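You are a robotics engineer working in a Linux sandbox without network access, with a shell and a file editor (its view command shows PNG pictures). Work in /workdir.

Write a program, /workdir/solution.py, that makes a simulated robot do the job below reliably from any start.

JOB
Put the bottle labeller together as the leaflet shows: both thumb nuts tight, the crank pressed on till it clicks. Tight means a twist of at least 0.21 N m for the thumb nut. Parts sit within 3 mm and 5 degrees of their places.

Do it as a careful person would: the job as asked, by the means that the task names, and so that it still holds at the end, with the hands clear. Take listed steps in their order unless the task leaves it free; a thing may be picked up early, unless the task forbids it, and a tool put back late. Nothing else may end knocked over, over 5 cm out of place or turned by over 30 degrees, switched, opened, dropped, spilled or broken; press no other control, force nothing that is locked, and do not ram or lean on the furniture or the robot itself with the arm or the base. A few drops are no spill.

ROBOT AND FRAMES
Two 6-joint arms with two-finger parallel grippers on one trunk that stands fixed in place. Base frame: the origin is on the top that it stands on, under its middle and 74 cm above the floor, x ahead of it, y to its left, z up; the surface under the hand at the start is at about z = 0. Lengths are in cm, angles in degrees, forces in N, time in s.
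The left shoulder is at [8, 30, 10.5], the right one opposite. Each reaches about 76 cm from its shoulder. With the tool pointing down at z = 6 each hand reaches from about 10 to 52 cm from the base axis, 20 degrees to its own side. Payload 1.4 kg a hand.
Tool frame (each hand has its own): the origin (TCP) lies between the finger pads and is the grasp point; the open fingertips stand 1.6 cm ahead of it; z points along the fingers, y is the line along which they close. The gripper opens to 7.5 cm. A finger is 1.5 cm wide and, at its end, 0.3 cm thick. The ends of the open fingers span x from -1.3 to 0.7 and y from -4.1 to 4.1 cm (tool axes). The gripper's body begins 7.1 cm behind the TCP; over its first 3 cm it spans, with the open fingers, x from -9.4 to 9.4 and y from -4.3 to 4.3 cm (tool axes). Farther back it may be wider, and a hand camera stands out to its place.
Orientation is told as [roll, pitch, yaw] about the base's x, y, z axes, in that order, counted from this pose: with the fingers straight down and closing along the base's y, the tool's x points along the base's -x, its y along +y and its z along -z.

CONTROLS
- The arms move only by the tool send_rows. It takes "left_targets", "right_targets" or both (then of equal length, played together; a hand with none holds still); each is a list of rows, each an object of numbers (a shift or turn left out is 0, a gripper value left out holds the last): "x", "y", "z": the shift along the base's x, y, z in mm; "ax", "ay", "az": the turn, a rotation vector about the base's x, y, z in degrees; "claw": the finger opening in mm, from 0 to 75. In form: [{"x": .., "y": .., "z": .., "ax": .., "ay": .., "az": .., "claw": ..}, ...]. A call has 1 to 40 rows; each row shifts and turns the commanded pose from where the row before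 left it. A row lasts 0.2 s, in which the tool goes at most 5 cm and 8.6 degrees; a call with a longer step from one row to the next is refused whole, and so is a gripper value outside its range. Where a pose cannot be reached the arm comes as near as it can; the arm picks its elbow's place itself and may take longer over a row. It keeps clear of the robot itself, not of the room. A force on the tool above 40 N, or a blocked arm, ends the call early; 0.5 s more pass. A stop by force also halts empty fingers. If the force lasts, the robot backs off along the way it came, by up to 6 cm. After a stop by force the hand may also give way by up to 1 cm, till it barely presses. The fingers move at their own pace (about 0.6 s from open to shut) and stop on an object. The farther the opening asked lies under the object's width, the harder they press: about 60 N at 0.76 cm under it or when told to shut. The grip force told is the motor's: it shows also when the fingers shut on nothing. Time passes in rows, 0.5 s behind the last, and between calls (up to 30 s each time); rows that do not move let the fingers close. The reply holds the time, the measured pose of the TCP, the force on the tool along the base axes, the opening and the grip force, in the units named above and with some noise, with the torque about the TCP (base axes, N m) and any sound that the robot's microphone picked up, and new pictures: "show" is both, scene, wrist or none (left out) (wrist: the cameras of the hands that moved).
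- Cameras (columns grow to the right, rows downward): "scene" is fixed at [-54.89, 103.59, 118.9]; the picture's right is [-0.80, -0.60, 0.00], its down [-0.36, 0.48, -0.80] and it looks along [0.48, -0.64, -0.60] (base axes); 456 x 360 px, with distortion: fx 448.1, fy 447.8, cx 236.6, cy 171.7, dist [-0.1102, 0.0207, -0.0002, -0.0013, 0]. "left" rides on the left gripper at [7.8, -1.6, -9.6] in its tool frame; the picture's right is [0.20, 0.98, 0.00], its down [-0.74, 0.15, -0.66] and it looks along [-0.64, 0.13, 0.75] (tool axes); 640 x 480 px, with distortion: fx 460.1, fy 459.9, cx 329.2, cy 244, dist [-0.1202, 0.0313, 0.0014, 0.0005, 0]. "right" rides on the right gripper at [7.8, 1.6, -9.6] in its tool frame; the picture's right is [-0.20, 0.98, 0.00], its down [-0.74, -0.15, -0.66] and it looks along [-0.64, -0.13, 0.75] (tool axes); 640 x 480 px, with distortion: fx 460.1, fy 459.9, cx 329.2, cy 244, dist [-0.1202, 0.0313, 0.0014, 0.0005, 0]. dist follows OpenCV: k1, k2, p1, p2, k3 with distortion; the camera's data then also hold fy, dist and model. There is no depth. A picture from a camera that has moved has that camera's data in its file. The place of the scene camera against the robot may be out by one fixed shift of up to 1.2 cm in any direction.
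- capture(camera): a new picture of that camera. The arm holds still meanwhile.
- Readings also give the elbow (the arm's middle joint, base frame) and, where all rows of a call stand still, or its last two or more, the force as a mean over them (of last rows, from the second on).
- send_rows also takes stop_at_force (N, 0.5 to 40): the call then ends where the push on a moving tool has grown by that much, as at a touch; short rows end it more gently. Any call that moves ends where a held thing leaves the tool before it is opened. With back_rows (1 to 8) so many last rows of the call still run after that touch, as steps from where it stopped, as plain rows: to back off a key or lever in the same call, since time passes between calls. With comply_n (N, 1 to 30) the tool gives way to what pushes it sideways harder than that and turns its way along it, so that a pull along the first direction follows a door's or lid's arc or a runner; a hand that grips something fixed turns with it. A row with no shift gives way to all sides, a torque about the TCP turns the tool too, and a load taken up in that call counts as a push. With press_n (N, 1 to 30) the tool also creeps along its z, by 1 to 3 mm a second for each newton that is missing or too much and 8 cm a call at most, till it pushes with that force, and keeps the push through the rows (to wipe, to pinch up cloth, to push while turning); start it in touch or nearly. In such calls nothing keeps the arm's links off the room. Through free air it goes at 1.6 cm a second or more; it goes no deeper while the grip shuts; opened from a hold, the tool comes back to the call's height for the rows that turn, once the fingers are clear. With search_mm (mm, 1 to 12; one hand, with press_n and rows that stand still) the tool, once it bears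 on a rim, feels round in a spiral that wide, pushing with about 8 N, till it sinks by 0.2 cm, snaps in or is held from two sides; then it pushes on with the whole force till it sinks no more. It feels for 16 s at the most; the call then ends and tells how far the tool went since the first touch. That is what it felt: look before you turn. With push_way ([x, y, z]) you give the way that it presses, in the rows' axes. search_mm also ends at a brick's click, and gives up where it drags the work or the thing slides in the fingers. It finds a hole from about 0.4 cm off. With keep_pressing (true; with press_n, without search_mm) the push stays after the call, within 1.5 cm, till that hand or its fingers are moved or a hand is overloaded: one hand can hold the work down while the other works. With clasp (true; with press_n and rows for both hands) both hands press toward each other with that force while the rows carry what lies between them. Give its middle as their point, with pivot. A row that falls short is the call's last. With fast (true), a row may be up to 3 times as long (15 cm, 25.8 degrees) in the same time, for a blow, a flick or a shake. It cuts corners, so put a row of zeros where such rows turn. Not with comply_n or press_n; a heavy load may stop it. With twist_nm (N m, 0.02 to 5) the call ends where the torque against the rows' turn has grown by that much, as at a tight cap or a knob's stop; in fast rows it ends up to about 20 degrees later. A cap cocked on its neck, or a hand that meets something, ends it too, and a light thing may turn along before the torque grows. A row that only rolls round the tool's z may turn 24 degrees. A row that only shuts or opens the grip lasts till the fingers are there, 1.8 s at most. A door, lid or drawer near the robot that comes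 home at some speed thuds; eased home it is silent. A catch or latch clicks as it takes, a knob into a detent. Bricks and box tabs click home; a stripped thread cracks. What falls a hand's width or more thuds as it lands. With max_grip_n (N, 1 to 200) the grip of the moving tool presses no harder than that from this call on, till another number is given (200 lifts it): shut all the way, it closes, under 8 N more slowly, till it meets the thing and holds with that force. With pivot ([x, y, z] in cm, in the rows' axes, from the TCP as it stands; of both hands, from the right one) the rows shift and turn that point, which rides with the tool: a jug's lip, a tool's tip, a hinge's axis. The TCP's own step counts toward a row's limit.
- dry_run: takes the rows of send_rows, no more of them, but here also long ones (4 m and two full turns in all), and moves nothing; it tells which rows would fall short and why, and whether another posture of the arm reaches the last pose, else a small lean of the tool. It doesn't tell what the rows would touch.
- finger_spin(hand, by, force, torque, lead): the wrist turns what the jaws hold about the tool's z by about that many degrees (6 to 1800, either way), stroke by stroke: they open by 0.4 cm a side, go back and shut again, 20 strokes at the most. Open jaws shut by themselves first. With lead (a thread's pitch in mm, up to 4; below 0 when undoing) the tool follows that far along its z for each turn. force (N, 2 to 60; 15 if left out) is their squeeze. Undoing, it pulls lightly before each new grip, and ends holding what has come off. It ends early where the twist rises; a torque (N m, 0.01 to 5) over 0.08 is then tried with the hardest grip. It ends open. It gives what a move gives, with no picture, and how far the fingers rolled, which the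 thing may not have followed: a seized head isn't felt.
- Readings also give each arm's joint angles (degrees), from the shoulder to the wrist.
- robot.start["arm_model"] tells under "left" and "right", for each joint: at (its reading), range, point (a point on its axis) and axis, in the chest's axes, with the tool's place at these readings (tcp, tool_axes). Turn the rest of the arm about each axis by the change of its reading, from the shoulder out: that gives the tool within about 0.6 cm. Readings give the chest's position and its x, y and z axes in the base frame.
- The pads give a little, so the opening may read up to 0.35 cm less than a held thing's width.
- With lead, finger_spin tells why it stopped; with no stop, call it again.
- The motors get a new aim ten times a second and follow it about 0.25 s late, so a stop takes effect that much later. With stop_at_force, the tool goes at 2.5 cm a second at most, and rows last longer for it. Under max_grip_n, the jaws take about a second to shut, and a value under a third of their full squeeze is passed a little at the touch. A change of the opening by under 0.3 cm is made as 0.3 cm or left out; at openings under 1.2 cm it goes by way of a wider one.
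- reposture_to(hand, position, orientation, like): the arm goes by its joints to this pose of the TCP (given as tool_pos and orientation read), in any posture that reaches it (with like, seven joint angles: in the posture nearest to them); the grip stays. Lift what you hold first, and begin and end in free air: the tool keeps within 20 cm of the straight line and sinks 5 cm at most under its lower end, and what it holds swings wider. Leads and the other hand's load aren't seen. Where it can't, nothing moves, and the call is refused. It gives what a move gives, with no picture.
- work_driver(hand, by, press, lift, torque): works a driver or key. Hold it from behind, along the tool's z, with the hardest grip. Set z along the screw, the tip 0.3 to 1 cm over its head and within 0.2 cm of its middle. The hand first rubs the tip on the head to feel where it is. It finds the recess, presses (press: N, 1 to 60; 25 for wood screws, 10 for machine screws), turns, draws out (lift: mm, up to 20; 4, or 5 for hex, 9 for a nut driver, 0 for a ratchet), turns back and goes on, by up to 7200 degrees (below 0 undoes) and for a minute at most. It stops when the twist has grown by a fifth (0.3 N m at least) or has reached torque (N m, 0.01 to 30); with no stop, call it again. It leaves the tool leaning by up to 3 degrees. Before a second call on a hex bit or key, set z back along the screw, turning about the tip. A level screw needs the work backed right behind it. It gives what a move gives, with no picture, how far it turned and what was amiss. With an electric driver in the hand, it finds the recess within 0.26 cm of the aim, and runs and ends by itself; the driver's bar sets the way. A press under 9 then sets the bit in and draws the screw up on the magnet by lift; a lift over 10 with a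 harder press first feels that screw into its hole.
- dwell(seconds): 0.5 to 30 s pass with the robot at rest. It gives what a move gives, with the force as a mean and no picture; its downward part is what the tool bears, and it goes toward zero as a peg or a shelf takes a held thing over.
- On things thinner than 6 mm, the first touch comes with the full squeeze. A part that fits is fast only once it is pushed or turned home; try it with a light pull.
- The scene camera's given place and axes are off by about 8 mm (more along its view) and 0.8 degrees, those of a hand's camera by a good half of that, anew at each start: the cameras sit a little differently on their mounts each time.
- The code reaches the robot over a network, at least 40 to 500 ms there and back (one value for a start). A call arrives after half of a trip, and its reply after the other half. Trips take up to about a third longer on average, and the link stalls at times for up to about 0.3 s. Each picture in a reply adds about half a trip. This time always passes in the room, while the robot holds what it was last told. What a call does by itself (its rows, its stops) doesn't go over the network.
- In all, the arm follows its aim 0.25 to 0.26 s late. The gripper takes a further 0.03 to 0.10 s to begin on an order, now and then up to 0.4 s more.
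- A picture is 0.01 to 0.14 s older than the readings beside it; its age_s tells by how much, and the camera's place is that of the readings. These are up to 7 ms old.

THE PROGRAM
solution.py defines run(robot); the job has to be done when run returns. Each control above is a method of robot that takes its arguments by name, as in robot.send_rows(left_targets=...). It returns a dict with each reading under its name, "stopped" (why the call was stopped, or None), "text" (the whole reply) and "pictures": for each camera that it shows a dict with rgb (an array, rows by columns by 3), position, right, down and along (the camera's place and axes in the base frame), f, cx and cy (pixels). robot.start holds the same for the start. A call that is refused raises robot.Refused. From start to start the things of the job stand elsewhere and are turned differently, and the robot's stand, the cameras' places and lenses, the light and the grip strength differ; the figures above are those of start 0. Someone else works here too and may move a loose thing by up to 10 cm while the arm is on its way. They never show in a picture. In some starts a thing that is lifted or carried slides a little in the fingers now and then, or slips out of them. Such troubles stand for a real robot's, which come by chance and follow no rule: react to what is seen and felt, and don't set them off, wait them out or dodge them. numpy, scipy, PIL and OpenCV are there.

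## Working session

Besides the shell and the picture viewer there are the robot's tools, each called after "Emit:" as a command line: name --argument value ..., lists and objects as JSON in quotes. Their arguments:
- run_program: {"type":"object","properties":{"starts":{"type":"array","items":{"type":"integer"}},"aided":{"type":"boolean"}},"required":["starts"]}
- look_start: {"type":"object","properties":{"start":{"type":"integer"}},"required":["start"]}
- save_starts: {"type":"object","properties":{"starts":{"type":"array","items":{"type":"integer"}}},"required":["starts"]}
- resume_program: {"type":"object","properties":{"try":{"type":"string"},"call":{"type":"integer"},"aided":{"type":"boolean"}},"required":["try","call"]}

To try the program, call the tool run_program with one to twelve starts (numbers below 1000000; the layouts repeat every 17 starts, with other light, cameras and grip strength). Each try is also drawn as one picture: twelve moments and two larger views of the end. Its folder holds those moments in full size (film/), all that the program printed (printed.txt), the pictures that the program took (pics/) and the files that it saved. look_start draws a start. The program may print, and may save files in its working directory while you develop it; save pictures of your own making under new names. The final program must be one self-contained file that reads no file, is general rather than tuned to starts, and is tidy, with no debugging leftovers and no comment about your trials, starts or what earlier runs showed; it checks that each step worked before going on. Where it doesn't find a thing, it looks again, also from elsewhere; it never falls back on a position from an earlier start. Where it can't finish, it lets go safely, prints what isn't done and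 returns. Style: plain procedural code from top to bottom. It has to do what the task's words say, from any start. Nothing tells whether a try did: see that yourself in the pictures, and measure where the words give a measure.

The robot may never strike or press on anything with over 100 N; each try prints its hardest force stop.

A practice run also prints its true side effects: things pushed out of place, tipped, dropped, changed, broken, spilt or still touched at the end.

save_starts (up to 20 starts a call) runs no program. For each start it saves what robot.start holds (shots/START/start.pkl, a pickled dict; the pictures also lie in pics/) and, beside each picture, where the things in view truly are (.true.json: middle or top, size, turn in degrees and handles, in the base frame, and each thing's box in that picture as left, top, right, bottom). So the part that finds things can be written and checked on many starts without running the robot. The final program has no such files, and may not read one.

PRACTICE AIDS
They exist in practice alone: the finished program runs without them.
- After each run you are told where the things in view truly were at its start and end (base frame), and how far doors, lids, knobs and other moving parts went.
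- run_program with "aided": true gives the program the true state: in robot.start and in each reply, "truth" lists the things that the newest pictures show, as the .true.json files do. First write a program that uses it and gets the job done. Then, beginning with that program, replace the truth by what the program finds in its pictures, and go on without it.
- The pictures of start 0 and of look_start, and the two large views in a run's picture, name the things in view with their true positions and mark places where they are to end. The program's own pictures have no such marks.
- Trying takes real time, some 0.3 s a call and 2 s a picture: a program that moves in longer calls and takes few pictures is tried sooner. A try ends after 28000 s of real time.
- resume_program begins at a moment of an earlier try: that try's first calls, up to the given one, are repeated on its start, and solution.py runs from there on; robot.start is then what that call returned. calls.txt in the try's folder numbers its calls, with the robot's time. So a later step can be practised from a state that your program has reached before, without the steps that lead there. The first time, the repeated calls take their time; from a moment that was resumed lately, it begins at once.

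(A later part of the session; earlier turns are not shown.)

```bash
cd /workdir && cat src/40_moves.py src/80_planning.py
```

```text
# ---------------------------------------------------------------- moving

class Trouble(Exception):
    """A step did not go as planned; the scene has to be looked at again."""


def call(control, **arguments):
    try:
        STATE['reply'] = getattr(STATE['robot'], control)(**arguments)
    except STATE['robot'].Refused as refusal:
        raise Trouble('a move was refused: %s' % refusal)
    heard = str(STATE['reply'].get('heard'))
    snap, pop = max(heard.rfind('snap'), heard.rfind('click')), heard.rfind('pop')
    if snap != pop:
        STATE['clicked'] = snap > pop
    return STATE['reply']


def send(hand, path, claw=None, **options):
    """Plays a path of joint aims as rows. Returns whether it ran to its end."""
    path = np.vstack([ARM[hand]['aim'], path])
    T = forward(hand, path)[0]
    steps = np.c_[10 * np.diff(T[:, :3, 3], axis=0),
                  np.degrees(turn_of(T[1:, :3, :3] @ np.swapaxes(T[:-1, :3, :3], 1, 2)))]
    rows = [dict(zip(('x', 'y', 'z', 'ax', 'ay', 'az'), step.tolist())) for step in steps]
    if claw is not None:
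        rows[0]['claw'] = float(np.clip(10 * claw, 0, 75))
    for first in range(0, len(rows), 40):
        reply = call('send_rows', **{hand + '_targets': rows[first:first + 40]}, **options)
        if reply['stopped'] or any('out of reach' in key for key in reply):
            ARM[hand]['aim'] = joints(hand)
            return False
    ARM[hand]['aim'] = path[-1]
    return True


def set_claw(hand, width, **options):
    send(hand, [ARM[hand]['aim']] * 2, claw=width, **options)


def paced(hand, knots):
    """A path through these postures, in rows that start and end gently."""
    dense = np.vstack([np.linspace(a, b, 12)[1:] for a, b in zip(knots[:-1], knots[1:])])
    dense = np.vstack([knots[0], dense])
    T = forward(hand, dense)[0]
    swing = norm(turn_of(T[1:, :3, :3] @ np.swapaxes(T[:-1, :3, :3], 1, 2)), axis=1)
    effort = np.maximum(norm(np.diff(T[:, :3, 3], axis=0), axis=1) / 2.0, swing / 0.085)
    effort = np.r_[0, np.cumsum(np.maximum(effort, np.abs(np.diff(dense, axis=0)).max(1) / 0.085) + 1e-6)]
    s = np.linspace(0, 1, int(1.1 * effort[-1]) + 3)[1:]
    s = (s * s * (3 - 2 * s) + s) / 2 * effort[-1]
    return np.stack([np.interp(s, effort, column) for column in dense.T], 1)


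def load_points(hand):
    load = ARM[hand]['load']
    if load:
        rim = corners(shape_of(load['name']))
        return apply(load['pose'], np.vstack([rim, rim[::3] * (0.5, 0.5, 1), rim[:2] * (0, 0, 1)]))


def postures_near(hand, q, count=24):
    """Postures round about q, most of them higher: the tool shifted as it is, or the arm lifted and drawn in."""
    shifts = unit(UP + RANDOM.normal(0, 0.7, (count, 3))) * RANDOM.uniform(3, 12, (count, 1))
    shifted, margin = solve(hand, frame(t=shifts) @ true_pose(hand, q))
    drawn = q + RANDOM.uniform(0, 20, (count, 1)) * LIFT + RANDOM.uniform(0, 30, (count, 1)) * PULL
    near = np.vstack([shifted[margin > -99], drawn + RANDOM.normal(0, 0.1, (count, 6))])
    return RANDOM.permutation(np.clip(near, np.radians(JOINT_LOW + 2), np.radians(JOINT_HIGH - 2)))


def route(hand, goal, width):
    """A path to the goal posture that keeps clear of everything known, or None."""
    start, load = ARM[hand]['aim'], load_points(hand)
    ends = np.array([start, goal])
    end_gaps, end_places = clearance(hand, ends, width, load=load), forward(hand, ends)[0][:, :3, 3]

    def is_free(*knots):
        path = paced(hand, knots)
        away = norm(forward(hand, path)[0][:, None, :3, 3] - end_places, axis=2)
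        needed = np.minimum(wanted, (end_gaps + 0.15 * away).min(1) - 0.2)
        return (clearance(hand, path, width, load=load) >= needed).all()

    for wanted in (1.8, 1.2, 0.6):
        for a, b in sorted(product((0, 6, 13, 24), repeat=2), key=sum):
            if is_free(start, start + a * LIFT, goal + b * LIFT, goal):
                return paced(hand, [start, start + a * LIFT, goal + b * LIFT, goal])
        exits = [[q for q in postures_near(hand, end) if is_free(end, q)][:10] for end in ends]
        pairs = sorted(product(*exits), key=lambda pair: norm(np.diff([start, *pair, goal], axis=0), axis=1).sum())
        for detour in (False, True):
            for a, b in pairs:
                knots = [a, postures_near(hand, (a + b) / 2, 1)[0], b] if detour else [a, b]
                if is_free(*knots):
                    return paced(hand, [start, *knots, goal])


def travel(hand, goal, width=None):
    """Goes to a posture. The fingers close to the width before it, or open to it afterwards."""
    if width and width < opening(hand) - 0.3:
        set_claw(hand, width)
    path = route(hand, goal, opening(hand))
    if path is None:
        raise Trouble('no free way for the %s hand' % hand)
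    if not send(hand, path):
        raise Trouble('the %s hand was stopped on its way' % hand)
    if width and width > opening(hand) + 0.3:
        set_claw(hand, width)


def aimed(hand):
    return true_pose(hand, ARM[hand]['aim'])


def slide(hand, T, pace=1.0, **options):
    """Moves the aim in a straight line to the true pose T."""
    here = aimed(hand)
    way = change(here, T, here[:3, 3])
    count = int(max(norm(way[:3]) / pace, norm(way[3:]) / 0.05)) + 1
    q, margin = solve(hand, np.array([nudged(here, way * (i + 1) / count, here[:3, 3]) for i in range(count)]))
    if margin.min() < -1.5:
        raise Trouble('the %s hand cannot reach that far' % hand)
    if not send(hand, q, **options):
        raise Trouble('the %s hand was stopped' % hand)


def miss(hand, T, point):
    """The shift and turn that would take the tool to T, as they show at a point that rides with the tool."""
    here = true_pose(hand)
    return change(here, T, apply(here, point))


def correct(hand, x, point, pace=0.5):
    slide(hand, nudged(aimed(hand), x, apply(aimed(hand), point)), pace)


def push(hand, depth):
    correct(hand, np.r_[0, 0, -depth, 0, 0, 0], np.zeros(3), 0.3)


def home_in(hand, T, way, heights, point=np.zeros(3)):
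    """Goes to each of the heights over T, along the way, making up for what the soft joints fall short."""
    for height in heights:
        x = miss(hand, shift(*height * way) @ T, point)
        along = x[:3] @ way * way
        correct(hand, np.r_[along + 0.8 * (x[:3] - along), 0.6 * x[3:]], point)


def rise(hand, way=UP, least=2.0):
    """Backs off along the way till the hand and its load are clear of things, as far as the arm reaches."""
    here, heights = aimed(hand), np.arange(0.5, 14, 0.5)
    q, margin = solve(hand, frame(t=heights[:, None] * way) @ here)
    count = np.argmin(np.r_[margin > 0, False])
    if count:
        heights, gaps = heights[:count], clearance(hand, q[:count], opening(hand), load=load_points(hand))
        last = np.argmax(np.minimum(gaps, 1.5) - 9 * (heights < least) + 0.001 * np.minimum(heights, least))
        slide(hand, shift(*heights[last] * way) @ here, 0.6)


def park(hand):
    if np.abs(ARM[hand]['aim'] - PARKED[hand]).max() > 0.05:
        travel(hand, PARKED[hand])


def make_room(hand):
    park('left' if hand == 'right' else 'right')


# ---------------------------------------------------------------- grasps
# A grip is a frame of the tool in the part's frame: the fingers close across a point of the part,
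# leaning about their closing line. A part's symmetries give further grasps with the same grip.

PADS = (((0, 0, 0.8), 0), ((0.2, 0, 1.2), 1.2))
TIPS = (((0.45, 0, 1.38), 2.5), ((-0.25, 0, 1.25), 2.5))
BRIM = (((0.1, 0, 1.8), 2.5),)


def grips(point, width, tilts, yaws=(0,), rolls=(0,), pads=PADS, cost=0.0):
    found = []
    for pad, extra in pads:
        for roll, yaw, tilt in np.radians([(roll, yaw, tilt) for roll in rolls for yaw in yaws for tilt in tilts]):
            pose = frame(about(0, roll) @ about(2, yaw) @ about(1, tilt) @ DOWN, point) @ shift(*-np.array(pad))
            found.append(dict(pose=pose, width=width, open=min(7.5, width + (1.2 if extra else 1.8)),
                              cost=cost + extra + 1.2 * abs(tilt)))
    return found


def symmetries(count, height=None):
    """Turns about a part's axis, also with the part upside down if a height is given."""
    turns = frame(about(2, np.arange(count) * 2 * np.pi / count))
    return turns if height is None else np.vstack([turns, turns @ frame(about(1, np.pi), (0, 0, height))])


def roller(width):
    """Grips for a roller: near its end, and, to fetch it out of a corner, in its middle or by both ends."""
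    return grips((0, 0, 4.0), width, STEEP) + grips((0, 0, 2.5), width, (90, -75, 75), pads=PADS + TIPS[:1], cost=1.0) \
        + grips((0, 0, 2.5), 5.0, (0,), rolls=(90,), pads=PADS + TIPS[:1], cost=2.0)


def rim_grips(radius, height, width):
    """Grips on the rim of a disc that lies on its head. If it lies flat they come askew, and tip it as they close."""
    found = []
    for yaw, spin in product((0, 180), symmetries(24)):
        square, *askew = grips((0, 0.8 - radius, height), width, (0,), (yaw,), (90, 110, 118), PADS[1:], -7)
        found += [dict(grip, pose=spin @ grip['pose'], held=spin @ square['pose']) for grip in [square] + askew]
    return found


def settling(*pairs):
    """Ways to set a part down: how far it leans when it is let go, and when it has settled."""
    return [leaning(*pair) for pair in pairs]


SLIGHT, STEEP = (0, -12, 12, -24, 24, -36, 36), (0, -15, 15, -30, 30, -42, 42, -52, 52, -62, 62, -75, 75, -90, 90)
OVER = (180, -160, 160, -145, 145, -138, 138)
FLAT, ROLLING, TIPPED = settling((0, 0)), settling((0, 0), (90, 90)), settling((0, 0), (22, 0), (35, 0))
# For each part: its grips and symmetries, the squeeze in N, the ways to set it down, the twist of a wiggle,
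# and how high over its seat it may be let go.
HANDLING = {
    'reel plate': dict(
        grips=grips((0, 0, 1.55), 3.7, SLIGHT), rim=rim_grips(5, 0.2, 0.4),
        same=symmetries(24), force=40, rests=TIPPED, twist=0.12, loose=0.6),
    'label reel': dict(
        grips=grips((0, 0, 3.4), 5.8, STEEP) + grips((0, 2.3, 2.25), 4.5, (0,), rolls=(-90,), cost=3.0),
        same=symmetries(24, 4.5), force=20, rests=ROLLING, twist=0.12, loose=0.6),
    'reel cover': dict(
        grips=grips((0, 0, 1.95), 2.58, SLIGHT), rim=rim_grips(4, 0.75, 0.3),
        same=symmetries(24), force=40, rests=TIPPED, twist=0.12, loose=0.3),
    'thumb nut': dict(
        grips=grips((0, 0, 1.05), 2.96, (-6,) + STEEP) + grips((0, 0, 0.96), 2.96, OVER, pads=TIPS)
        + grips((0, 0.7, 0.7), 1.4, (0,), rolls=(-90,), cost=2.0),
        same=symmetries(24), force=40, rests=settling((0, 0), (22, 0), (90, 90), (97, 90), (180, 180)),
        twist=0.12, loose=1.05),
    'guide roller': dict(grips=roller(2.2), same=symmetries(24, 5), force=50, rests=ROLLING, twist=0.05, loose=2.0),
    'press roller': dict(grips=roller(3.2), same=symmetries(24, 5), force=50, rests=ROLLING, twist=0.05, loose=2.0),
    'bridge bar': dict(
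        grips=grips((0, 0, 0.5), 2.6, SLIGHT, (90,))
        + [grip for y in (1.5, 3, 4.5) for grip in grips((0, y, 0.5), 2.6, (0, -20, 20), (90,), cost=5 + y)]
        + [grip for y in (0, -3, 3) for grip in grips((0.7, y, 0.4), 0.8, (90, 70, 110), rolls=(90,), cost=3.0)],
        same=symmetries(2, 0.8), force=60, rests=settling((0, 0), (63, 0)), twist=0.03, loose=0.6),
    'peel plate': dict(
        grips=grips((0, 0, 4.6), 0.5, SLIGHT) + grips((0, 0, 4.6), 4.0, STEEP, (90,), cost=1.0)
        + grips((0, 0.1, 4.6), 4.0, STEEP, (90, -90), pads=TIPS)
        + grips((0, 0.1, 2.8), 4.0, STEEP[-4:], (90, -90), pads=TIPS, cost=1.0)
        + [grip for x in (0, 1.2) for grip in grips((x, 0.1, 2.8), 5.6, STEEP[:3], (0,), (-90,), TIPS, cost=3.0)],
        same=symmetries(2, 5.6), force=50, rests=[[(0, 1, 0)] * 2] + FLAT, twist=0.04, loose=0.6, hop=0.11),
    'winding spool': dict(
        grips=grips((0, 0, 5.25), 5.2, STEEP[:11], range(0, 90, 15))
        + grips((0, 0, 2.7), 3.5, (90,), range(0, 90, 15), cost=2.0),
        same=symmetries(4, 5.4), force=60, rests=ROLLING, twist=0.2, loose=0.6),
    'crank': dict(
        grips=grips((0, 0, 1.3), 2.4, SLIGHT, (0, 180)) + grips((4, 0, 3.3), 1.52, STEEP, (90, -90))
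        + grips((0, 0, 0.95), 1.9, STEEP[:9], (0, 180), (90, -90), PADS + BRIM),
        rests=[[up] * 2 for up in SHAPES['crank']['ups'][:3]]
        + [[(0.42, 0.54 * y, -0.73), (-0.11, y, 0)] for y in (1, -1)],
        same=symmetries(1), force=60, twist=0.12, loose=0.85),
}
RELAY_COST, PINCH_COST = 5.0, 6.0


def handling(name):
    return HANDLING[name.rstrip(' 12')]


def way_out(tool):
    """The steepest way that lies in the plane of the fingers."""
    closing = tool[..., :3, 1]
    return unit(UP - closing * closing[..., 2:])


def canonical(name, T):
    """The same pose, with a round part turned about its axis so that its y axis lies level."""
    if len(handling(name)['same']) < 24 or T[2, 2] ** 2 > 0.9999:
        return T
    return T @ frame(about(2, np.arctan2(T[2, 1], T[2, 0])))


def view_cost(name, eyes):
    """How badly the place where a part enters shows from these eyes: too flat, too steep or behind something."""
    mouth = apply(seat(name), entry_of(name) * UP)
    rays = unit(eyes - mouth)
    slope = np.degrees(np.arcsin(rays[:, 2]))
    gaps = gap_to_things(mouth + np.arange(2, 9)[:, None, None] * rays, [name]).min(0)
    return np.maximum(35 - slope, 0) / 12 + np.maximum(slope - 62, 0) / 12 + np.clip(1.2 - gaps, 0, 1.5)


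def rate_grasps(name, T, seated=False, least=0.03, **instead):
    """For each hand and grip, the cost of the best grasp of a part that lies at T, and the tool's pose for it.

    The hand keeps the least gap to all things; under zero it may brush them, at a price.
    """
    how, known, rated = dict(handling(name), **instead), THINGS.get(name), []
    heights = (0, 1.5, entry_of(name) + HOVER if seated else 3.5)
    swivels = seated and name == 'crank'
    THINGS[name], same = T, symmetries(24) if swivels else how['same']
    tools = canonical(name, T) @ same @ np.reshape([grip['pose'] for grip in how['grips']], (-1, 1, 4, 4))
    sizes = [(grip['open'], grip['width']) for grip in how['grips']]
    for hand in ARM:
        poses = frame(t=np.array(heights)[:, None, None, None] * way_out(tools)) @ tools
        q, margin = solve(hand, poses)
        across = tools[..., 1, 3] > 8 if hand == 'right' else tools[..., 1, 3] < -16
        even = (np.abs(tools[..., 2, 1]) < 0.55) | ('rim' in how)
        fair = (margin.min(0) > 3) & (tools[..., 2, 2] < -0.3) & even & ~across
        costs = np.where(fair, 6 / np.maximum(margin.min(0), 3) + 2 * np.abs(tools[..., 2, 1]), np.inf)
        costs += 0.5 * swivels * np.abs(yaw_of(same))
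        if seated:
            costs[fair] += view_cost(name, (poses[-1] @ ARM[hand]['mount'])[fair][:, :3, 3])
        for shunned in STATE['shunned']:
            alike = (tools[..., :3, :3] * shunned[:3, :3]).sum((-1, -2)) > 2.85
            costs += 2.0 * (alike & (norm((tools - shunned)[..., :2, 3], axis=-1) < 4))
        for level in q:
            for size in set(sizes):
                among = np.isfinite(costs) & np.array([other == size for other in sizes])[:, None]
                if among.any():
                    gaps = np.minimum(clearance(hand, level[among], size[0], [name] * swivels),
                                      clearance(hand, level[among], size[1], [name]))
                    price = 0.4 / (np.clip(gaps, 0, 0.8) + 0.1) - 0.44 + 60 * np.maximum(0.03 - gaps, 0)
                    costs[among] += np.where(gaps > least, price, np.inf)
        rated += [dict(hand=hand, grip=grip, cost=row.min(), tool=choices[row.argmin()])
                  for grip, row, choices in zip(how['grips'], costs, tools)]
    THINGS[name] = known
    if known is None:
        del THINGS[name]
    return rated


def costs_of(grasps):
    return np.array([grasp['cost'] for grasp in grasps])


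def pinched(Q, margin):
    """Of points in the tool's frame, those that the pads, grown by the margin, would meet first from either side."""
    back = np.interp(-Q[:, 2], [-1.6, 1.3, 3.1], [-0.3, -3.0, -4.7])
    Q = Q[(Q[:, 2] < 1.6 + margin) & (Q[:, 0] < 0.68 + margin) & (Q[:, 0] > back - margin)]
    return [Q[side * Q[:, 1] > (side * Q[:, 1]).max() - 0.05] for side in (-1, 1)] if len(Q) else None


def pinches(name, T):
    """Grips that just hold a part as it lies at T, by any two opposite spots, to fetch it out from where it is."""
    shape, T, found = shape_of(name), canonical(name, T), []
    skin = np.vstack([edges(shape, UP)[:, :3]] + [circle(x, y, r, z, 0.25)[:, :3] for x, y, r, z0, z1
                                                 in shape.get('cyl', []) for z in np.arange(z0, z1, 0.3)])
    longest = T[:2, np.argmax(np.ptp(skin, axis=0) * norm(T[:2, :3], axis=0))]
    for _ in range(6000):
        yaw, tilt = np.arctan2(*longest[::-1]) + RANDOM.integers(12) * np.pi / 6, RANDOM.uniform(-1, 1)
        point = apply(T, RANDOM.uniform(skin.min(0), skin.max(0)))
        pose = inv(T) @ frame(about(2, yaw) @ about(1, tilt) @ DOWN, point) @ shift(-0.1, 0, -1.4)
        Q = apply(inv(pose), skin)
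        sides, wider = pinched(Q, -0.12), pinched(Q, 0.3)
        if sides:
            low, high = sides[0][:, 1].min(), sides[1][:, 1].max()
            askew = norm((sides[0][:, None] - sides[1])[..., ::2], axis=2).min() / (high - low + 0.01)
            if 0.4 < high - low < 6.2 and askew < 0.3 and np.ptp(np.vstack(wider)[:, 1]) < high - low + 0.15:
                lever = norm((apply(T @ pose, np.vstack(sides).mean(0)) - apply(T, middle_of(shape)))[:2])
                width = round(5 * (high - low)) / 5
                found.append(dict(pose=pose @ shift(y=(low + high) / 2), width=width, open=width + 1.2,
                                  cost=abs(tilt) + 3 * askew + 0.7 * lever + max(np.vstack(sides)[:, 2].mean(), 0)))
    return found


def free_spots(name, count=2):
    """Level, free places on the table between the arms, where a part can be set down."""
    xy, shape = grid(16, 30, -30, 6, 1), shape_of(name)
    reach = norm(corners(shape)[:, :2] - middle_of(shape)[:2], axis=1).max() + 0.8
    level = np.ptp(ground(xy[:, None] + reach * circle(0, 0, 1, 0, 0.4)[:, :2]), axis=1) == 0
    room = gap_to_things(np.c_[xy, np.full(len(xy), 6.0)], skip=[name]) + np.minimum(
        gap_to_things(np.c_[xy, np.full(len(xy), 2.0)], skip=[name], table=False) - reach, 4)
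    merit, spots = np.where(level, room - 0.25 * norm(xy - (20, -8), axis=1), -99), []
    for _ in range(count):
        best = xy[merit.argmax()]
        merit[norm(xy - best, axis=1) < 7] = -99
        spots.append(np.r_[best, ground(best[None])])
    return spots


def resting_at(name, R, spot):
    rim = corners(shape_of(name)) @ R.T
    return frame(R, spot - np.r_[(R @ middle_of(shape_of(name)))[:2], rim[:, 2].min()])


def nut_stroke(name):
    """The right tool's poses on a seated nut along the longest turn that the arm can make, and where to come in."""
    grip = handling(name)['grips'][0]
    tools = seat(name) @ frame(about(2, -np.radians(np.arange(0, 720, 6)))) @ grip['pose']
    q, margin = solve('right', frame(t=np.outer((0, 1.2, 4), UP))[:, None] @ tools)
    gaps = clearance('right', q[0], grip['open'], [name, 'deck', 'reel cover', 'bridge bar'])
    run = max(np.split(np.arange(120), np.flatnonzero((margin[:2].min(0) < 3.5) | (gaps < 0.3))), key=len)[1:]
    if len(run) < 12:
        raise Trouble('the right hand has no room to turn the %s' % name)
    return tools[run], np.argmax(np.minimum(margin[2, run[:-8]], 9) - 0.02 * np.arange(len(run) - 8))


def relays(name, rests):
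    """For each way to set the part down on the table, the grasps that leave it and those that take it again."""
    found = []
    for spot in free_spots(name):
        for ups in rests:
            turns = 1 if is_round(shape_of(name)) and abs(ups[0][2]) == 1 else 12
            for R in about(2, np.arange(turns) * np.pi / 6):
                rated = [rate_grasps(name, resting_at(name, R @ upright(up), spot)) for up in dict.fromkeys(ups)]
                found.append((rated[0], rated[-1]))
    return found


def plan(name):
    """The next move of a part: the grasp where it lies, the grasp where it goes, and whether that is its seat.

    A part that lies awkwardly is only pinched, and there is no telling yet where it goes.
    """
    rim = apply(THINGS[name], corners(shape_of(name)))
    lift = shift(z=np.clip(np.min(ground(rim[:, :2])) - rim[:, 2].min(), 0, 0.5))
    here = rate_grasps(name, lift @ THINGS[name], least=-0.15)
    there = rate_grasps(name, seat(name), seated=True)
    if 'nut' in name:
        stroke, way_in = nut_stroke(name)
        for grasp in there:
            square = grasp['grip'] is handling(name)['grips'][0] and grasp['hand'] == 'right'
            grasp.update(cost=0 if square else np.inf, tool=stroke[way_in])
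    own = np.array([grasp['grip']['cost'] for grasp in here])
    to_go, targets, stops, rests = own + costs_of(there), np.array(there), [], handling(name)['rests']
    for enough, ways in ((RELAY_COST + 2, rests[:1]), (2 * RELAY_COST + 4, rests[1:])):
        if (costs_of(here) + to_go).min() > enough and costs_of(here).min() < np.inf:
            stops += relays(name, ways)
            for leave, take in stops * 4:
                by_stop = own + costs_of(leave) + RELAY_COST + (costs_of(take) + to_go).min()
                targets, to_go = np.where(by_stop < to_go, leave, targets), np.minimum(by_stop, to_go)
    best = np.argmin(costs_of(here) + to_go)
    source, target = dict(here[best], cost=here[best]['cost'] if to_go[best] < np.inf else np.inf), targets[best]
    if source['cost'] > PINCH_COST:
        choice = pinches(name, THINGS[name]) + handling(name).get('rim', [])
        for grasp in here + rate_grasps(name, lift @ THINGS[name], least=-0.15, grips=choice, same=symmetries(1)):
            if grasp['cost'] + grasp['grip']['cost'] + PINCH_COST < source['cost']:
                source, target = dict(grasp, cost=grasp['cost'] + grasp['grip']['cost'] + PINCH_COST), None
    if np.isinf(source['cost']):
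        raise Trouble('no grasp was found for the %s' % name)
    return dict(source, tool=inv(lift) @ source['tool']), target, target is there[best]
```

```bash
cd /workdir && cat src/50_seeing.py src/60_finding.py
```

```text
# ---------------------------------------------------------------- seeing

WIDTH, HEIGHT = 700, 530
LEVELS = 4096
FINGER_EDGES = [[(0.68, 0.29, 1.56), (0.68, 0.78, -1.1), (0.68, 2.42, -5.05)],
                [(0.55, 0, 1.6), (-0.25, 0, 1.58), (-0.5, 0, 1.42), (-1.45, 0, 0.48), (-3.0, 0.06, -1.28),
                 (-4.65, 0.2, -3.08)]]
FINGER_PIECES = [
    [(x, y, 1.6) for x in (0.68, -0.3) for y in (0, 0.29)] + [(x, y, -1.1) for x in (0.68, -2.9) for y in (0, 0.78)],
    [(x, y, -1.1) for x in (0.68, -2.9) for y in (0, 0.78)] + [(x, 2.65, -5.5) for x in (0.68, -6.8)]
    + [(x, y, -7.2) for x in (0.68, -8.2) for y in (0.3, 2.65)]]
BODY_PIECE = [(x, y, z) for x in (-9.4, 1.0) for y in (-6, 6) for z in (-6.3, -10)]
HULLS = [np.unique(ConvexHull(p).equations.round(5), axis=0) for p in FINGER_PIECES + [BODY_PIECE]]


def make_view(hand, picture):
    """An undistorted picture as brightness and two tints, with the state of the hand that took it."""
    f, cx, cy = picture['f'], picture['cx'], picture['cy']
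    lens = np.array([[f, 0, cx], [0, picture['fy'], cy], [0, 0, 1]])
    ideal = np.array([[f, 0, cx + 30], [0, f, cy + 25], [0, 0, 1]])
    mx, my = cv2.initUndistortRectifyMap(lens, np.array(picture['dist']), None, ideal, (WIDTH, HEIGHT), cv2.CV_32FC1)
    rgb = cv2.remap(picture['rgb'], mx, my, cv2.INTER_CUBIC, borderMode=cv2.BORDER_REPLICATE)
    r, g, b = cv2.split(np.log(cv2.GaussianBlur(rgb.astype(np.float32), (0, 0), 0.8) + 20))
    image = np.dstack([(r + g + b) / 3, 1.5 * (r - g), 1.5 * ((r + g) / 2 - b)])
    rows, columns = picture['rgb'].shape[:2]
    view = dict(hand=hand, f=f, c=ideal[:2, 2], width=opening(hand), load=ARM[hand]['load'],
                q=inverse(hand, camera_pose(picture) @ inv(ARM[hand]['told']))[0],
                image=(LEVELS * image).astype(np.int16),
                inside=(mx > 3) & (my > 3) & (mx < columns - 4) & (my < rows - 4))
    place_view(view)
    return view


def place_view(view):
    view['tool'] = true_pose(view['hand'], view['q'])
    view['T'] = view['tool'] @ ARM[view['hand']]['mount']


def look(hand):
    return make_view(hand, STATE['robot'].capture(camera=hand)['pictures'][hand])


def project(view, P):
    c = (P - view['T'][:3, 3]) @ view['T'][:3, :3]
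    return view['f'] * c[..., :2] / np.maximum(c[..., 2:], 0.5) + view['c']


def shades(view):
    return view['image'].astype(np.float32) / LEVELS


def halved(image):
    return image[1::2, 1::2].copy()


def pixel(image, u):
    """The values of an image, or of a halved one, at the pixels u, and zero outside it."""
    column, row, step = np.rint(u[..., 0]).astype(int), np.rint(u[..., 1]).astype(int), HEIGHT // len(image)
    inside = (column >= 0) & (column < WIDTH) & (row >= 0) & (row < HEIGHT)
    return image[row * inside // step, column * inside // step] * inside


def segment(a, b, step):
    a, b = np.array(a, float), np.array(b, float)
    count = max(2, int(norm(b - a) / step))
    return np.c_[a + (np.arange(count)[:, None] + 0.5) / count * (b - a), np.tile(unit(b - a), (count, 1))]


def circle(x, y, r, z, step):
    a = np.linspace(0, 2 * np.pi, max(12, int(2 * np.pi * r / step)), endpoint=False)
    return np.c_[x + r * np.cos(a), y + r * np.sin(a), z + 0 * a, -np.sin(a), np.cos(a), 0 * a]


def edges(shape, eye):
    """Points and tangents along a shape's sharp edges, and along its round sides as seen from the eye."""
    step = shape.get('step', 0.2)
    if 'edges' not in shape:
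        found = [circle(x, y, r, z, step) for x, y, r, *ends in shape.get('cyl', []) + shape.get('ring', [])
                 for z in ends]
        for x0, x1, y0, y1, *ends in shape.get('box', []) + shape.get('slot', []):
            rim = [(x0, y0), (x1, y0), (x1, y1), (x0, y1)]
            found += [segment(rim[i - 1] + (z,), rim[i] + (z,), step) for i in range(4) for z in ends]
            found += [segment(p + (ends[0],), p + (ends[1],), step) for p in rim if len(ends) == 2]
        shape['edges'] = np.vstack(found)
    found = [shape['edges']]
    for x, y, r, z0, z1 in shape.get('cyl', []):
        away = np.hypot(eye[0] - x, eye[1] - y)
        for side in (-1, 1) if away > r else ():
            a = np.arctan2(eye[1] - y, eye[0] - x) + side * np.arccos(r / away)
            foot = (x + r * np.cos(a), y + r * np.sin(a))
            found.append(segment(foot + (z0,), foot + (z1,), step))
    return np.vstack(found)


def behind_shape(shape, Q, eye, shrink):
    """Which of the points Q the shape hides from the eye, all in the shape's frame."""
    D, hidden = eye - Q + 1e-9, np.zeros(len(Q), bool)
    for x, y, r, z0, z1 in shape.get('cyl', []):
        p, a = Q[:, :2] - (x, y), (D[:, :2] ** 2).sum(1)
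        b = (p * D[:, :2]).sum(1) / a
        half = np.sqrt(np.maximum(b * b - ((p * p).sum(1) - (r - shrink) ** 2) / a, 0))
        low, high = (z0 + shrink - Q[:, 2]) / D[:, 2], (z1 - shrink - Q[:, 2]) / D[:, 2]
        enter = np.maximum(np.maximum(-b - half, np.minimum(low, high)), 0)
        hidden |= enter < np.minimum(np.minimum(-b + half, np.maximum(low, high)), 1)
    for box in shape.get('box', []):
        low, high = (np.add(box[0::2], shrink) - Q) / D, (np.subtract(box[1::2], shrink) - Q) / D
        hidden |= np.maximum(np.minimum(low, high).max(1), 0) < np.minimum(np.maximum(low, high).min(1), 1)
    return hidden


def behind_hand(hand, width, Q):
    """Which of the points Q, in the tool's frame, the hand hides from its own camera."""
    eye, hidden = ARM[hand]['mount'][:3, 3], np.zeros(len(Q), bool)
    for hull, side, out in [(h, s, width / 2) for h in HULLS[:2] for s in (-1, 1)] + [(HULLS[2], 1, 0)]:
        p, e = Q * (1, side, 1) - (0, out, 0), eye * (1, side, 1) - (0, out, 0)
        rate = (e - p) @ hull[:, :3].T + 1e-9
        s = (0.08 - p @ hull[:, :3].T - hull[:, 3]) / rate
        hidden |= np.maximum(np.where(rate < 0, s, 0).max(1), 0) < np.minimum(np.where(rate > 0, s, 1).min(1), 1)
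    return hidden


def behind_things(view, P, name):
    """Which of the points P are hidden by things other than the named one."""
    eye, hidden = view['T'][:3, 3], np.zeros(len(P), bool)
    others = dict(THINGS)
    if view['load']:
        others[view['load']['name']] = view['tool'] @ view['load']['pose']
    u = project(view, P)
    for other, T in others.items():
        if other != name and len(P):
            box = project(view, apply(T, corners(shape_of(other))))
            near = ((u > box.min(0) - 15) & (u < box.max(0) + 15)).all(1) & ~hidden
            if near.any():
                hidden[near] = behind_shape(shape_of(other), apply(inv(T), P[near]), apply(inv(T), eye), 0.12)
    return hidden


def own_edges(view, name, T):
    """Points and tangents of the edges that the thing itself does not hide; fewer where they point at the eye."""
    eye = apply(inv(T), view['T'][:3, 3])
    E = edges(shape_of(name), eye)
    across = norm(np.cross(E[:, 3:], unit(E[:, :3] - eye)), axis=1)
    E = E[1.5 * across > 0.618 * np.arange(len(E)) % 1]
    E = E[~behind_shape(shape_of(name), E[:, :3], eye, 0.012)]
    return apply(T, E[:, :3]), E[:, 3:] @ T[:3, :3].T


def normals(view, P, tangents):
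    u = project(view, P)
    return u, unit((project(view, P + 0.01 * tangents) - u)[..., ::-1] * (-1, 1))


def outline(view, name, T):
    """The edge points of a thing that should show in a view, their pixels and their normals there."""
    P, tangents = own_edges(view, name, T)
    u, n = normals(view, P, tangents)
    shows = pixel(view['inside'], u) & ((P - view['T'][:3, 3]) @ view['T'][:3, 2] > 2)
    shows[shows] = ~behind_hand(view['hand'], view['width'], apply(inv(view['tool']), P[shows]))
    shows[shows] = ~behind_things(view, P[shows], name)
    return P[shows], u[shows], n[shows]


def match(view, u, n, reach, faint=0.04):
    """Offsets along the normals to the nearest clear edge in the picture, and how clear each is."""
    s = np.arange(-int(reach) - 2, int(reach) + 3, dtype=np.float32)
    profile = 0
    for aside in (-1.2, 0, 1.2):
        at = (u[:, None] + s[:, None] * n[:, None] + aside * (n[:, ::-1] * (1, -1))[:, None]).astype(np.float32)
        profile = profile + cv2.remap(view['image'], at[..., 0], at[..., 1], cv2.INTER_LINEAR,
                                      borderMode=cv2.BORDER_REPLICATE) / (3 * LEVELS)
    slope = norm(profile[:, 2:] - profile[:, :-2], axis=2) / 2
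    a, b, c, s = slope[:, :-2], slope[:, 1:-1], slope[:, 2:], s[2:-2]
    merit = ((b >= a) & (b > c)) * b / (b + faint) * np.exp(-0.5 * (s / (0.7 * reach)) ** 2)
    best = np.arange(len(u)), merit.argmax(1)
    a, b, c = a[best], b[best], c[best]
    offset = s[best[1]] + np.clip(0.5 * (a - c) / (a - 2 * b + c - 1e-9), -0.5, 0.5)
    return offset, (merit[best] > 0) * b * b / (b * b + 0.02 ** 2)


def slopes(view, P, n, pivot):
    """How far each edge moves along its normal in the picture, per shift and turn about the pivot."""
    c = (P - view['T'][:3, 3]) @ view['T'][:3, :3]
    g = view['f'] / c[:, 2:] * np.c_[n, -(n * c[:, :2]).sum(1) / c[:, 2]] @ view['T'][:3, :3].T
    return np.c_[g, np.cross(P - pivot, g)]


def change(A, B, pivot):
    """The shift and turn about the pivot that take frame A to frame B."""
    M = B @ inv(A)
    return np.concatenate([apply(M, pivot) - pivot, turn_of(M[:3, :3])])


def fit(name, T, views, reaches, spread, slack=1.5, axes=np.eye(3)):
    """Refines a thing's pose on its edges in the views.

    The spread is how far the pose may be off, as six deviations along the axes. Each view may also
    be off by some pixels of slack. Returns the pose, the share of edges found, their number and the
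    information that they give.
    """
    middle, first, size = middle_of(shape_of(name)), T, 6 + 2 * len(views)
    stiff = np.diag(np.r_[spread, np.repeat(slack * np.ones(len(views)), 2)] ** -2.0)
    stiff[:6, :6] = np.kron(np.eye(2), axes) @ stiff[:6, :6] @ np.kron(np.eye(2), axes.T)
    offsets = np.zeros((len(views), 2))
    for reach in reaches:
        pivot, rows, misses, weights = apply(T, middle), [], [], []
        for i, view in enumerate(views):
            P, u, n = outline(view, name, T)
            if len(P) > 3:
                miss, weight = match(view, u + offsets[i], n, reach)
                row = np.zeros((len(P), size))
                row[:, :6], row[:, 6 + 2 * i:8 + 2 * i] = slopes(view, P, n, pivot), n
                rows.append(row), misses.append(miss), weights.append(weight)
        if not rows:
            return T, 0.0, 0, np.zeros((6, 6))
        J, miss, weight = np.vstack(rows), np.concatenate(misses), np.concatenate(weights)
        drift, x = np.r_[change(first, T, pivot), offsets.ravel()], np.zeros(size)
        for _ in range(5):
            w = weight / (1 + ((miss - J @ x) / (0.35 * reach)) ** 2) ** 2 / max(1.5, 0.5 * reach) ** 2
            information = J.T @ (J * w[:, None])
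            x = np.linalg.solve(information + stiff, J.T @ (w * miss) - stiff @ drift)
        T, offsets = nudged(T, x[:6], pivot), offsets + x[6:].reshape(-1, 2)
    share = np.mean(weight * np.exp(-0.5 * (miss - J @ x) ** 2))
    return T, share, len(miss), information[:6, :6]


def fit_mount(view, mount):
    """Refines where the camera sits on its hand, on the edges of the fingers. Also returns the share of edges found."""
    lines = [(np.array(line) + (0, view['width'] / 2, 0)) * (1, side, 1) for line in FINGER_EDGES for side in (-1, 1)]
    E = np.vstack([segment(a, b, 0.1) for line in lines for a, b in zip(line[:-1], line[1:])])
    told = ARM[view['hand']]['told']
    stiff = np.diag(np.repeat([0.5, 0.005], 3) ** -2.0)
    for reach in (40, 30, 20, 12, 8, 5, 3, 2, 2):
        camera, eye = dict(view, T=mount), mount[:3, 3]
        u, n = normals(camera, E[:, :3], E[:, 3:])
        shows = (u[:, 0] > 40) & (u[:, 0] < WIDTH - 40) & (u[:, 1] < HEIGHT - 40)
        miss, weight = match(camera, u[shows], n[shows], reach, faint=0.25)
        J, x = -slopes(camera, E[shows, :3], n[shows], eye), np.zeros(6)
        for _ in range(8):
            w = weight / (1 + ((miss - J @ x) / (0.3 * reach)) ** 2) ** 2 / (0.8 * reach) ** 2
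            x = np.linalg.solve(J.T @ (J * w[:, None]) + stiff, J.T @ (w * miss) - stiff @ change(told, mount, eye))
        mount = nudged(mount, x, eye)
    return mount, np.mean(np.abs(miss - J @ x) < 1)


# ---------------------------------------------------------------- finding things

def open_view(view):
    """The part of the picture that the hand leaves free."""
    if 'open' not in view:
        mask, camera = view['inside'].astype(np.uint8), dict(view, T=ARM[view['hand']]['mount'])
        for piece in [(np.array(p) + (0, view['width'] / 2, 0)) * (1, s, 1) for p in FINGER_PIECES for s in (-1, 1)]:
            cv2.fillConvexPoly(mask, cv2.convexHull(project(camera, piece).astype(np.int32)), 0)
        mask[HEIGHT - 70:] = 0
        view['open'] = cv2.erode(mask, np.ones((9, 9), np.uint8))
    return view['open']


def edge_maps(view, tolerance):
    """For each of eight directions, how clear an edge of that direction lies within the tolerance."""
    key = ('edges', tolerance)
    if key not in view:
        image = cv2.GaussianBlur(shades(view), (0, 0), 1.0)
        gx, gy = (cv2.Sobel(image, cv2.CV_32F, *order) / 8 for order in ((1, 0), (0, 1)))
        a, b = (gx * gx - gy * gy).sum(2), 2 * (gx * gy).sum(2)
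        power = np.hypot(a, b) + 1e-9
        clear = power / (power + 0.015 ** 2) * open_view(view)
        disc = cv2.getStructuringElement(cv2.MORPH_ELLIPSE, (2 * tolerance + 1,) * 2)
        maps = []
        for angle in np.arange(8) * np.pi / 4:
            along = np.maximum((a * np.cos(angle) + b * np.sin(angle)) / power, 0) ** 2
            maps.append(halved(cv2.dilate(cv2.blur((255 * clear * along).astype(np.uint8), (3, 3)), disc)))
        view[key] = np.array(maps)
    return view[key]


def rate_places(name, R, places, views, tolerance):
    """How well the views show a thing's edges, if it is turned by R and has its middle at each of the places."""
    total, count, middle = np.zeros(len(places)), np.zeros(len(places)), places.mean(0)
    for view in views:
        P, tangents = own_edges(view, name, frame(R, middle - R @ middle_of(shape_of(name))))
        few = np.linspace(0, len(P) - 1, min(len(P), 9 * tolerance + 10)).astype(int)
        n = normals(view, P[few], tangents[few])[1]
        direction = np.rint(np.arctan2(n[:, 1], n[:, 0]) * 8 / np.pi).astype(int) % 8
        u, free = project(view, P[few] + (places - middle)[:, None]) / 2, halved(open_view(view))
        at = np.ravel_multi_index((u[..., 1].astype(int), u[..., 0].astype(int)), free.shape, 'clip')
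        fair = colour_map(view, name) & view.get('unknown', 1)
        found = edge_maps(view, tolerance).take(at + direction * free.size) * fair.take(at)
        total += found.mean(1) / 255
        count += free.take(at).mean(1)
    return total / (count + 0.3)


def balance_white(views):
    """Takes the brightest quarter of one camera's pictures for white."""
    samples = [shades(view)[open_view(view) > 0][::20].copy() for view in views]
    bright = np.vstack([s[s[:, 0] > np.percentile(s[:, 0], 75)] for s in samples])
    ARM[views[0]['hand']]['white'] = np.median(bright, 0)


def colour_map(view, name, within=7):
    """Marks the pixels that lie near a patch of the thing's colour."""
    colour = shape_of(name).get('colour')
    if (colour, within) not in view:
        near = np.ones((HEIGHT, WIDTH), np.uint8)
        if colour:
            image = shades(view) - ARM[view['hand']]['white']
            tint, (tolerance, darkest, lightest) = np.array(colour[:2]), colour[2:]
            share = np.clip(image[..., 1:] @ tint / (tint @ tint), 0.55, 1.25)
            near = (norm(image[..., 1:] - share[..., None] * tint, axis=2) < tolerance) & \
                   (image[..., 0] > darkest) & (image[..., 0] < lightest)
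            near = cv2.erode(near.astype(np.uint8), np.ones((3, 3), np.uint8))
        view[colour, within] = halved(cv2.dilate(near, np.ones((2 * within + 1,) * 2, np.uint8)))
    return view[colour, within]


def mark_known(views, name):
    """Marks, in each view, the pixels where no other known thing accounts for an edge."""
    for view in views:
        mask = np.ones((HEIGHT, WIDTH), np.uint8)
        for other, T in THINGS.items():
            for u in outline(view, other, T)[1] if other != name else ():
                cv2.circle(mask, (int(u[0]), int(u[1])), 4, 0, -1)
        if 'leaflet' in THINGS:
            sheet = apply(THINGS['leaflet'], np.insert(grid(0, 32.4, -21, 21, 1.2), 2, 0, axis=1))
            ahead = sheet[(sheet - view['T'][:3, 3]) @ view['T'][:3, 2] > 3]
            if len(ahead):
                cv2.fillConvexPoly(mask, cv2.convexHull(project(view, ahead).astype(np.int32)), 0)
        view['unknown'] = halved(mask)


def grid(x0, x1, y0, y1, step=0.5):
    return np.mgrid[x0:x1 + 0.01:step, y0:y1 + 0.01:step].reshape(2, -1).T


def best_poses(name, options, tolerance, count):
    """The best rated poses, apart from one another, among options of a turn, places for the middle and views."""
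    rated = []
    for R, places, views in options:
        rates = rate_places(name, R, places, views, tolerance)
        for _ in range(2):
            i = rates.argmax()
            rated.append((rates[i], R, places[i]))
            rates[norm(places - places[i], axis=1) < 2] = 0
    chosen = []
    for _, R, place in sorted(rated, key=lambda entry: -entry[0]):
        if len(chosen) < count and sum(norm(place - other) < 2 for _, other in chosen) < 3:
            chosen.append((R, place))
    return [frame(R, place - R @ middle_of(shape_of(name))) for R, place in chosen]


def ground(xy):
    """The height of the table, a board or the deck's plate at these places."""
    height = np.zeros(xy.shape[:-1])
    for name in LANDMARKS:
        if name in THINGS:
            plate, T = SHAPES[name]['box'][0], THINGS[name]
            on = (np.abs((xy - T[:2, 3]) @ T[:2, :2]) < (plate[1], plate[3])).all(-1)
            height[on] = plate[5]
    return height


def upright(up):
    """The least turn that makes this direction point upward."""
    up = unit(np.array(up, float))
    axis = np.cross(up, UP)
    return turn(np.arccos(np.clip(up[2], -1, 1)) * (unit(axis) if norm(axis) > 1e-6 else np.array([1.0, 0, 0])))


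def resting_options(name, ups, spots, views):
    """Each way in which a part may lie, with the places of its middle when it rests at each of the spots."""
    shape, options, xy = shape_of(name), [], spots[:, :2]
    rim, blocks = corners(shape) - middle_of(shape), np.unique(spots // (10, 10, 4), axis=0, return_inverse=True)[1]
    blocks = [blocks.ravel() == i for i in np.unique(blocks)]
    blocks = [(among, views_of(spots[among].mean(0) + 2 * UP, views, 5, 3)) for among in blocks]
    for up in ups:
        sweep = np.ptp(rim, axis=0).max() / 2 * (np.hypot(up[0], up[1]) if is_round(shape) else 1)
        for yaw in np.linspace(0, 2 * np.pi, max(1, int(9 * sweep)), endpoint=False):
            R = about(2, yaw) @ upright(up)
            points = rim @ R.T
            points = points[np.argsort(points[:, 2])[:len(points) // 2]]
            places = np.c_[xy, (ground(xy[:, None] + 0.9 * points[:, :2]) - points[:, 2]).max(1) + spots[:, 2]]
            options += [(R, places[among], near) for among, near in blocks]
    return options


def is_round(shape):
    return 'box' not in shape


def agreement(name, T, views):
    """The share of a part's outline that lies beside its colour; less if its clear edges are those of other things."""
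    coloured, clear, new = [], 1.0, 0.0
    for view in views:
        _, u, n = outline(view, name, T)
        if len(u):
            found = match(view, u, n, 3)[1]
            coloured += list(pixel(colour_map(view, name), u))
            clear, new = clear + found.sum(), new + found @ pixel(view['unknown'], u)
    return np.mean(coloured) * min(1, new / clear / 0.45) if coloured else 0.0


def solidity(name, T, views):
    """One, or less if a part's core does not show its colour; this tells a dark part from a shadow."""
    core, coloured = name + ' core', []
    for view in views if core in SHAPES else ():
        P = apply(T, edges(SHAPES[core], apply(inv(T), view['T'][:3, 3]))[:, :3])
        u = project(view, P[~behind_things(view, P, name)])
        coloured += list(pixel(colour_map(view, core, 1), u[pixel(open_view(view), u) > 0]))
    return min(1, np.mean(coloured) / 0.85) ** 2 if coloured else 1


def views_of(point, views, count=5, size=1):
    """Those of the views that show the surroundings of a point best."""
    around = point + size * np.vstack([np.eye(3), -np.eye(3)])
    merits = [pixel(open_view(view), project(view, around)).mean() / norm(point - view['T'][:3, 3])
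              * ((point - view['T'][:3, 3]) @ view['T'][:3, 2] > 5) for view in views]
    return [views[i] for i in np.argsort(merits)[::-1][:count] if merits[i] > 0.008]


def refine(name, T, views, spread=(1, 1, 0.5, 0.3, 0.3, 0.3), slack=2.5):
    """Fits a part to the views that show it. Returns its pose and how well it fits; less inside other things."""
    views = views_of(apply(T, middle_of(shape_of(name))), views)
    T, share, count, _ = fit(name, T, views, (12, 8, 5, 3, 2, 2), spread, slack)
    middle = apply(T, middle_of(shape_of(name)))
    gap = gap_to_things(middle, [name, 'holders', 'deck'], table=False)
    gap = min(gap, middle[2] - (ground(middle[None, :2])[0] or -0.5), gap_to_robot(middle))
    share *= np.clip(1 + gap / 0.35, 0.2, 1) * count / (count + 15) * min(1, 0.45 * len(views))
    return T, share * agreement(name, T, views) * solidity(name, T, views)


def refine_about(name, T, views):
    """Fits a part from the pose T and, as long as it fits poorly, from poses round about."""
    best = refine(name, T, views)
    for _ in range(60):
        if best[1] < CLEAR:
            base = best[0] if best[1] > FOUND else T
            start = nudged(base, RANDOM.normal(0, [0.5, 0.5, 0.15, 0.1, 0.1, 0.2]) * RANDOM.uniform(0.2, 1.4),
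                           apply(base, middle_of(shape_of(name))))
            best = max(best, refine(name, start, views), key=lambda found: found[1])
    return best


def likely_spots(name, views, xy, lifts):
    """The spots (x, y, lift over the ground) that are free and have edges and the part's colour near them."""
    spots = np.c_[np.tile(xy, (len(lifts), 1)), np.repeat(lifts, len(xy))]
    places = spots + (ground(spots[:, :2]) + 1.2)[:, None] * UP
    likely, shown = np.zeros(len(spots)), np.zeros(len(spots))
    for view in views:
        if 'busy' not in view:
            view['busy'] = cv2.dilate((edge_maps(view, 5).max(0) > 130).astype(np.uint8), np.ones((23, 23), np.uint8))
        u = project(view, places)
        free = pixel(open_view(view), u) * ((places - view['T'][:3, 3]) @ view['T'][:3, 2] > 5)
        likely += free * pixel(colour_map(view, name, 30) & view['busy'], u)
        shown += free
    free, borne = gap_to_things(places, [name, 'holders', *LANDMARKS]) > 0.3, gap_to_things(places, [name]) < 2.5
    return spots[(likely > 0.55 * shown) & free & borne & (gap_to_robot(places) > 0)]


def search(name, views, xy):
    """The pose of a part over the places xy that fits the views best, and how well it fits.

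    A part that has fallen may also be on its pin, or on top of other things.
    """
    mark_known(views, name)
    ups, fallen = shape_of(name)['ups'], name in STATE['last seen']
    best = refine(name, THINGS['right board'] @ HELD_ON_BOARD[name], views) if name in HELD_ON_BOARD else (None, 0.0)
    if best[1] > SEEN and not fallen:
        return best
    starts = [shift(z=z) @ seat(name) for z in (0, 0.7, entry_of(name) - 0.3) if fallen]
    for stage, (ways, lifts) in enumerate([(ups[:2], [0]), (ups[2:], [0])] + [(ups, np.arange(1, 9, 0.8))] * fallen):
        starts += best_poses(name, resting_options(name, ways, likely_spots(name, views, xy, lifts), views), 5, 9)
        best, starts = max([best] + [refine(name, T, views) for T in starts], key=lambda found: found[1]), []
        if best[1] > CLEAR and stage >= fallen:
            break
    return refine_about(name, best[0], views) if best[1] > 0.25 else best


# ---------------------------------------------------------------- calibration

LANDMARKS = {'deck': (26, 44, -30, -4), 'right board': (24, 44, -56, -36), 'left board': (22, 44, 2, 26)}


def sight(name, view, starts, reaches):
    """Fits a landmark in one view. A good fit is kept as a sighting, for the calibration."""
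    fits = [fit(name, T, [view], reaches, [2, 2, 2, 0.06, 0.06, 0.06], slack=0.01) for T in starts]
    T, share, count, information = max(fits, key=lambda found: found[1] * found[2] / (found[2] + 40))
    if share < 0.5 or count < 70:
        return None
    pivot = apply(T, middle_of(shape_of(name)))
    spread = inv(information + 1e-3 * np.eye(6))
    eye = view['T'][:3, 3]
    lever = np.eye(6)
    lever[:3, 3:] = np.cross(np.eye(3), pivot - eye).T
    spread = 4 * spread + lever @ np.diag(np.repeat([0.06, 0.003], 3) ** 2) @ lever.T
    STATE['sightings'] = [s for s in STATE['sightings'] if s['view'] is not view or s['name'] != name]
    STATE['sightings'].append(dict(name=name, view=view, seen=inv(view['T']) @ T,
                                   weight=np.linalg.cholesky(inv(spread)).T))
    return T


def calibrate(views):
    """Finds the offsets of the arms, and the places of the landmarks on the table, that fit all sightings."""
    names = sorted({s['name'] for s in STATE['sightings']})
    spread = np.tile(np.repeat([0.03, 0.03, 0.5, 0.02, 0.08, 0.005], 3), 2)

    def misfit(x):
        ARM['left']['fix'], ARM['right']['fix'] = x[:18], x[18:36]
        for name, (px, py, yaw) in zip(names, x[36:].reshape(-1, 3)):
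            THINGS[name] = frame(about(2, yaw), (px, py, 0))
        misses = [x[:36] / spread]
        for hand in ARM:
            own = [s for s in STATE['sightings'] if s['view']['hand'] == hand]
            q = np.array([s['view']['q'] for s in own] + [PARKED[hand]])
            tools = true_pose(hand, q)
            misses.append((tools - forward(hand, q)[0])[:, :3, 3].mean(0) / 0.3)
            for s, camera in zip(own, tools @ ARM[hand]['mount']):
                miss = s['weight'] @ change(THINGS[s['name']], camera @ s['seen'], centre(s['name']))
                misses.append(miss / (1 + miss @ miss / 25) ** 0.35)
        return np.concatenate(misses)

    places = [(*THINGS[name][:2, 3], yaw_of(THINGS[name])) for name in names]
    first = np.r_[ARM['left']['fix'], ARM['right']['fix'], np.ravel(places)]
    misfit(least_squares(misfit, first, x_scale=np.r_[spread, [1, 1, 0.03] * len(names)], max_nfev=8).x)
    for view in views:
        place_view(view)


def find_landmark(name, views):
    """Looks for a landmark in the views of one hand, till three of them agree on it."""
    x0, x1, y0, y1 = LANDMARKS[name]
    expected = centre(name) if name in THINGS else np.array([(x0 + x1) / 2, (y0 + y1) / 2, 0])
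    points = np.c_[grid(-12, 12, -12, 12, 3), np.zeros(81)] + expected * (1, 1, 0)
    found = []
    for view in sorted(views, key=lambda v: -pixel(open_view(v), project(v, points)).mean())[:6]:
        height = middle_of(shape_of(name))[2]
        places = np.array([(x, y, height + z) for x, y in grid(x0, x1, y0, y1, 0.8) for z in (-1.2, 0, 1.2)])
        options = [(about(2, yaw), places, [view]) for yaw in np.radians(np.arange(-28, 29, 4))]
        T = sight(name, view, best_poses(name, options, 7, 5), (20, 14, 9, 6, 4, 3, 2))
        if T is not None:
            found.append(T)
            if sum(norm(T[:3, 3] - other[:3, 3]) < 4 for other in found) >= 3:
                break
    if found:
        typical = min(found, key=lambda T: sum(norm(T[:3, 3] - other[:3, 3]) for other in found))
        THINGS.setdefault(name, typical)
    return bool(found)
```

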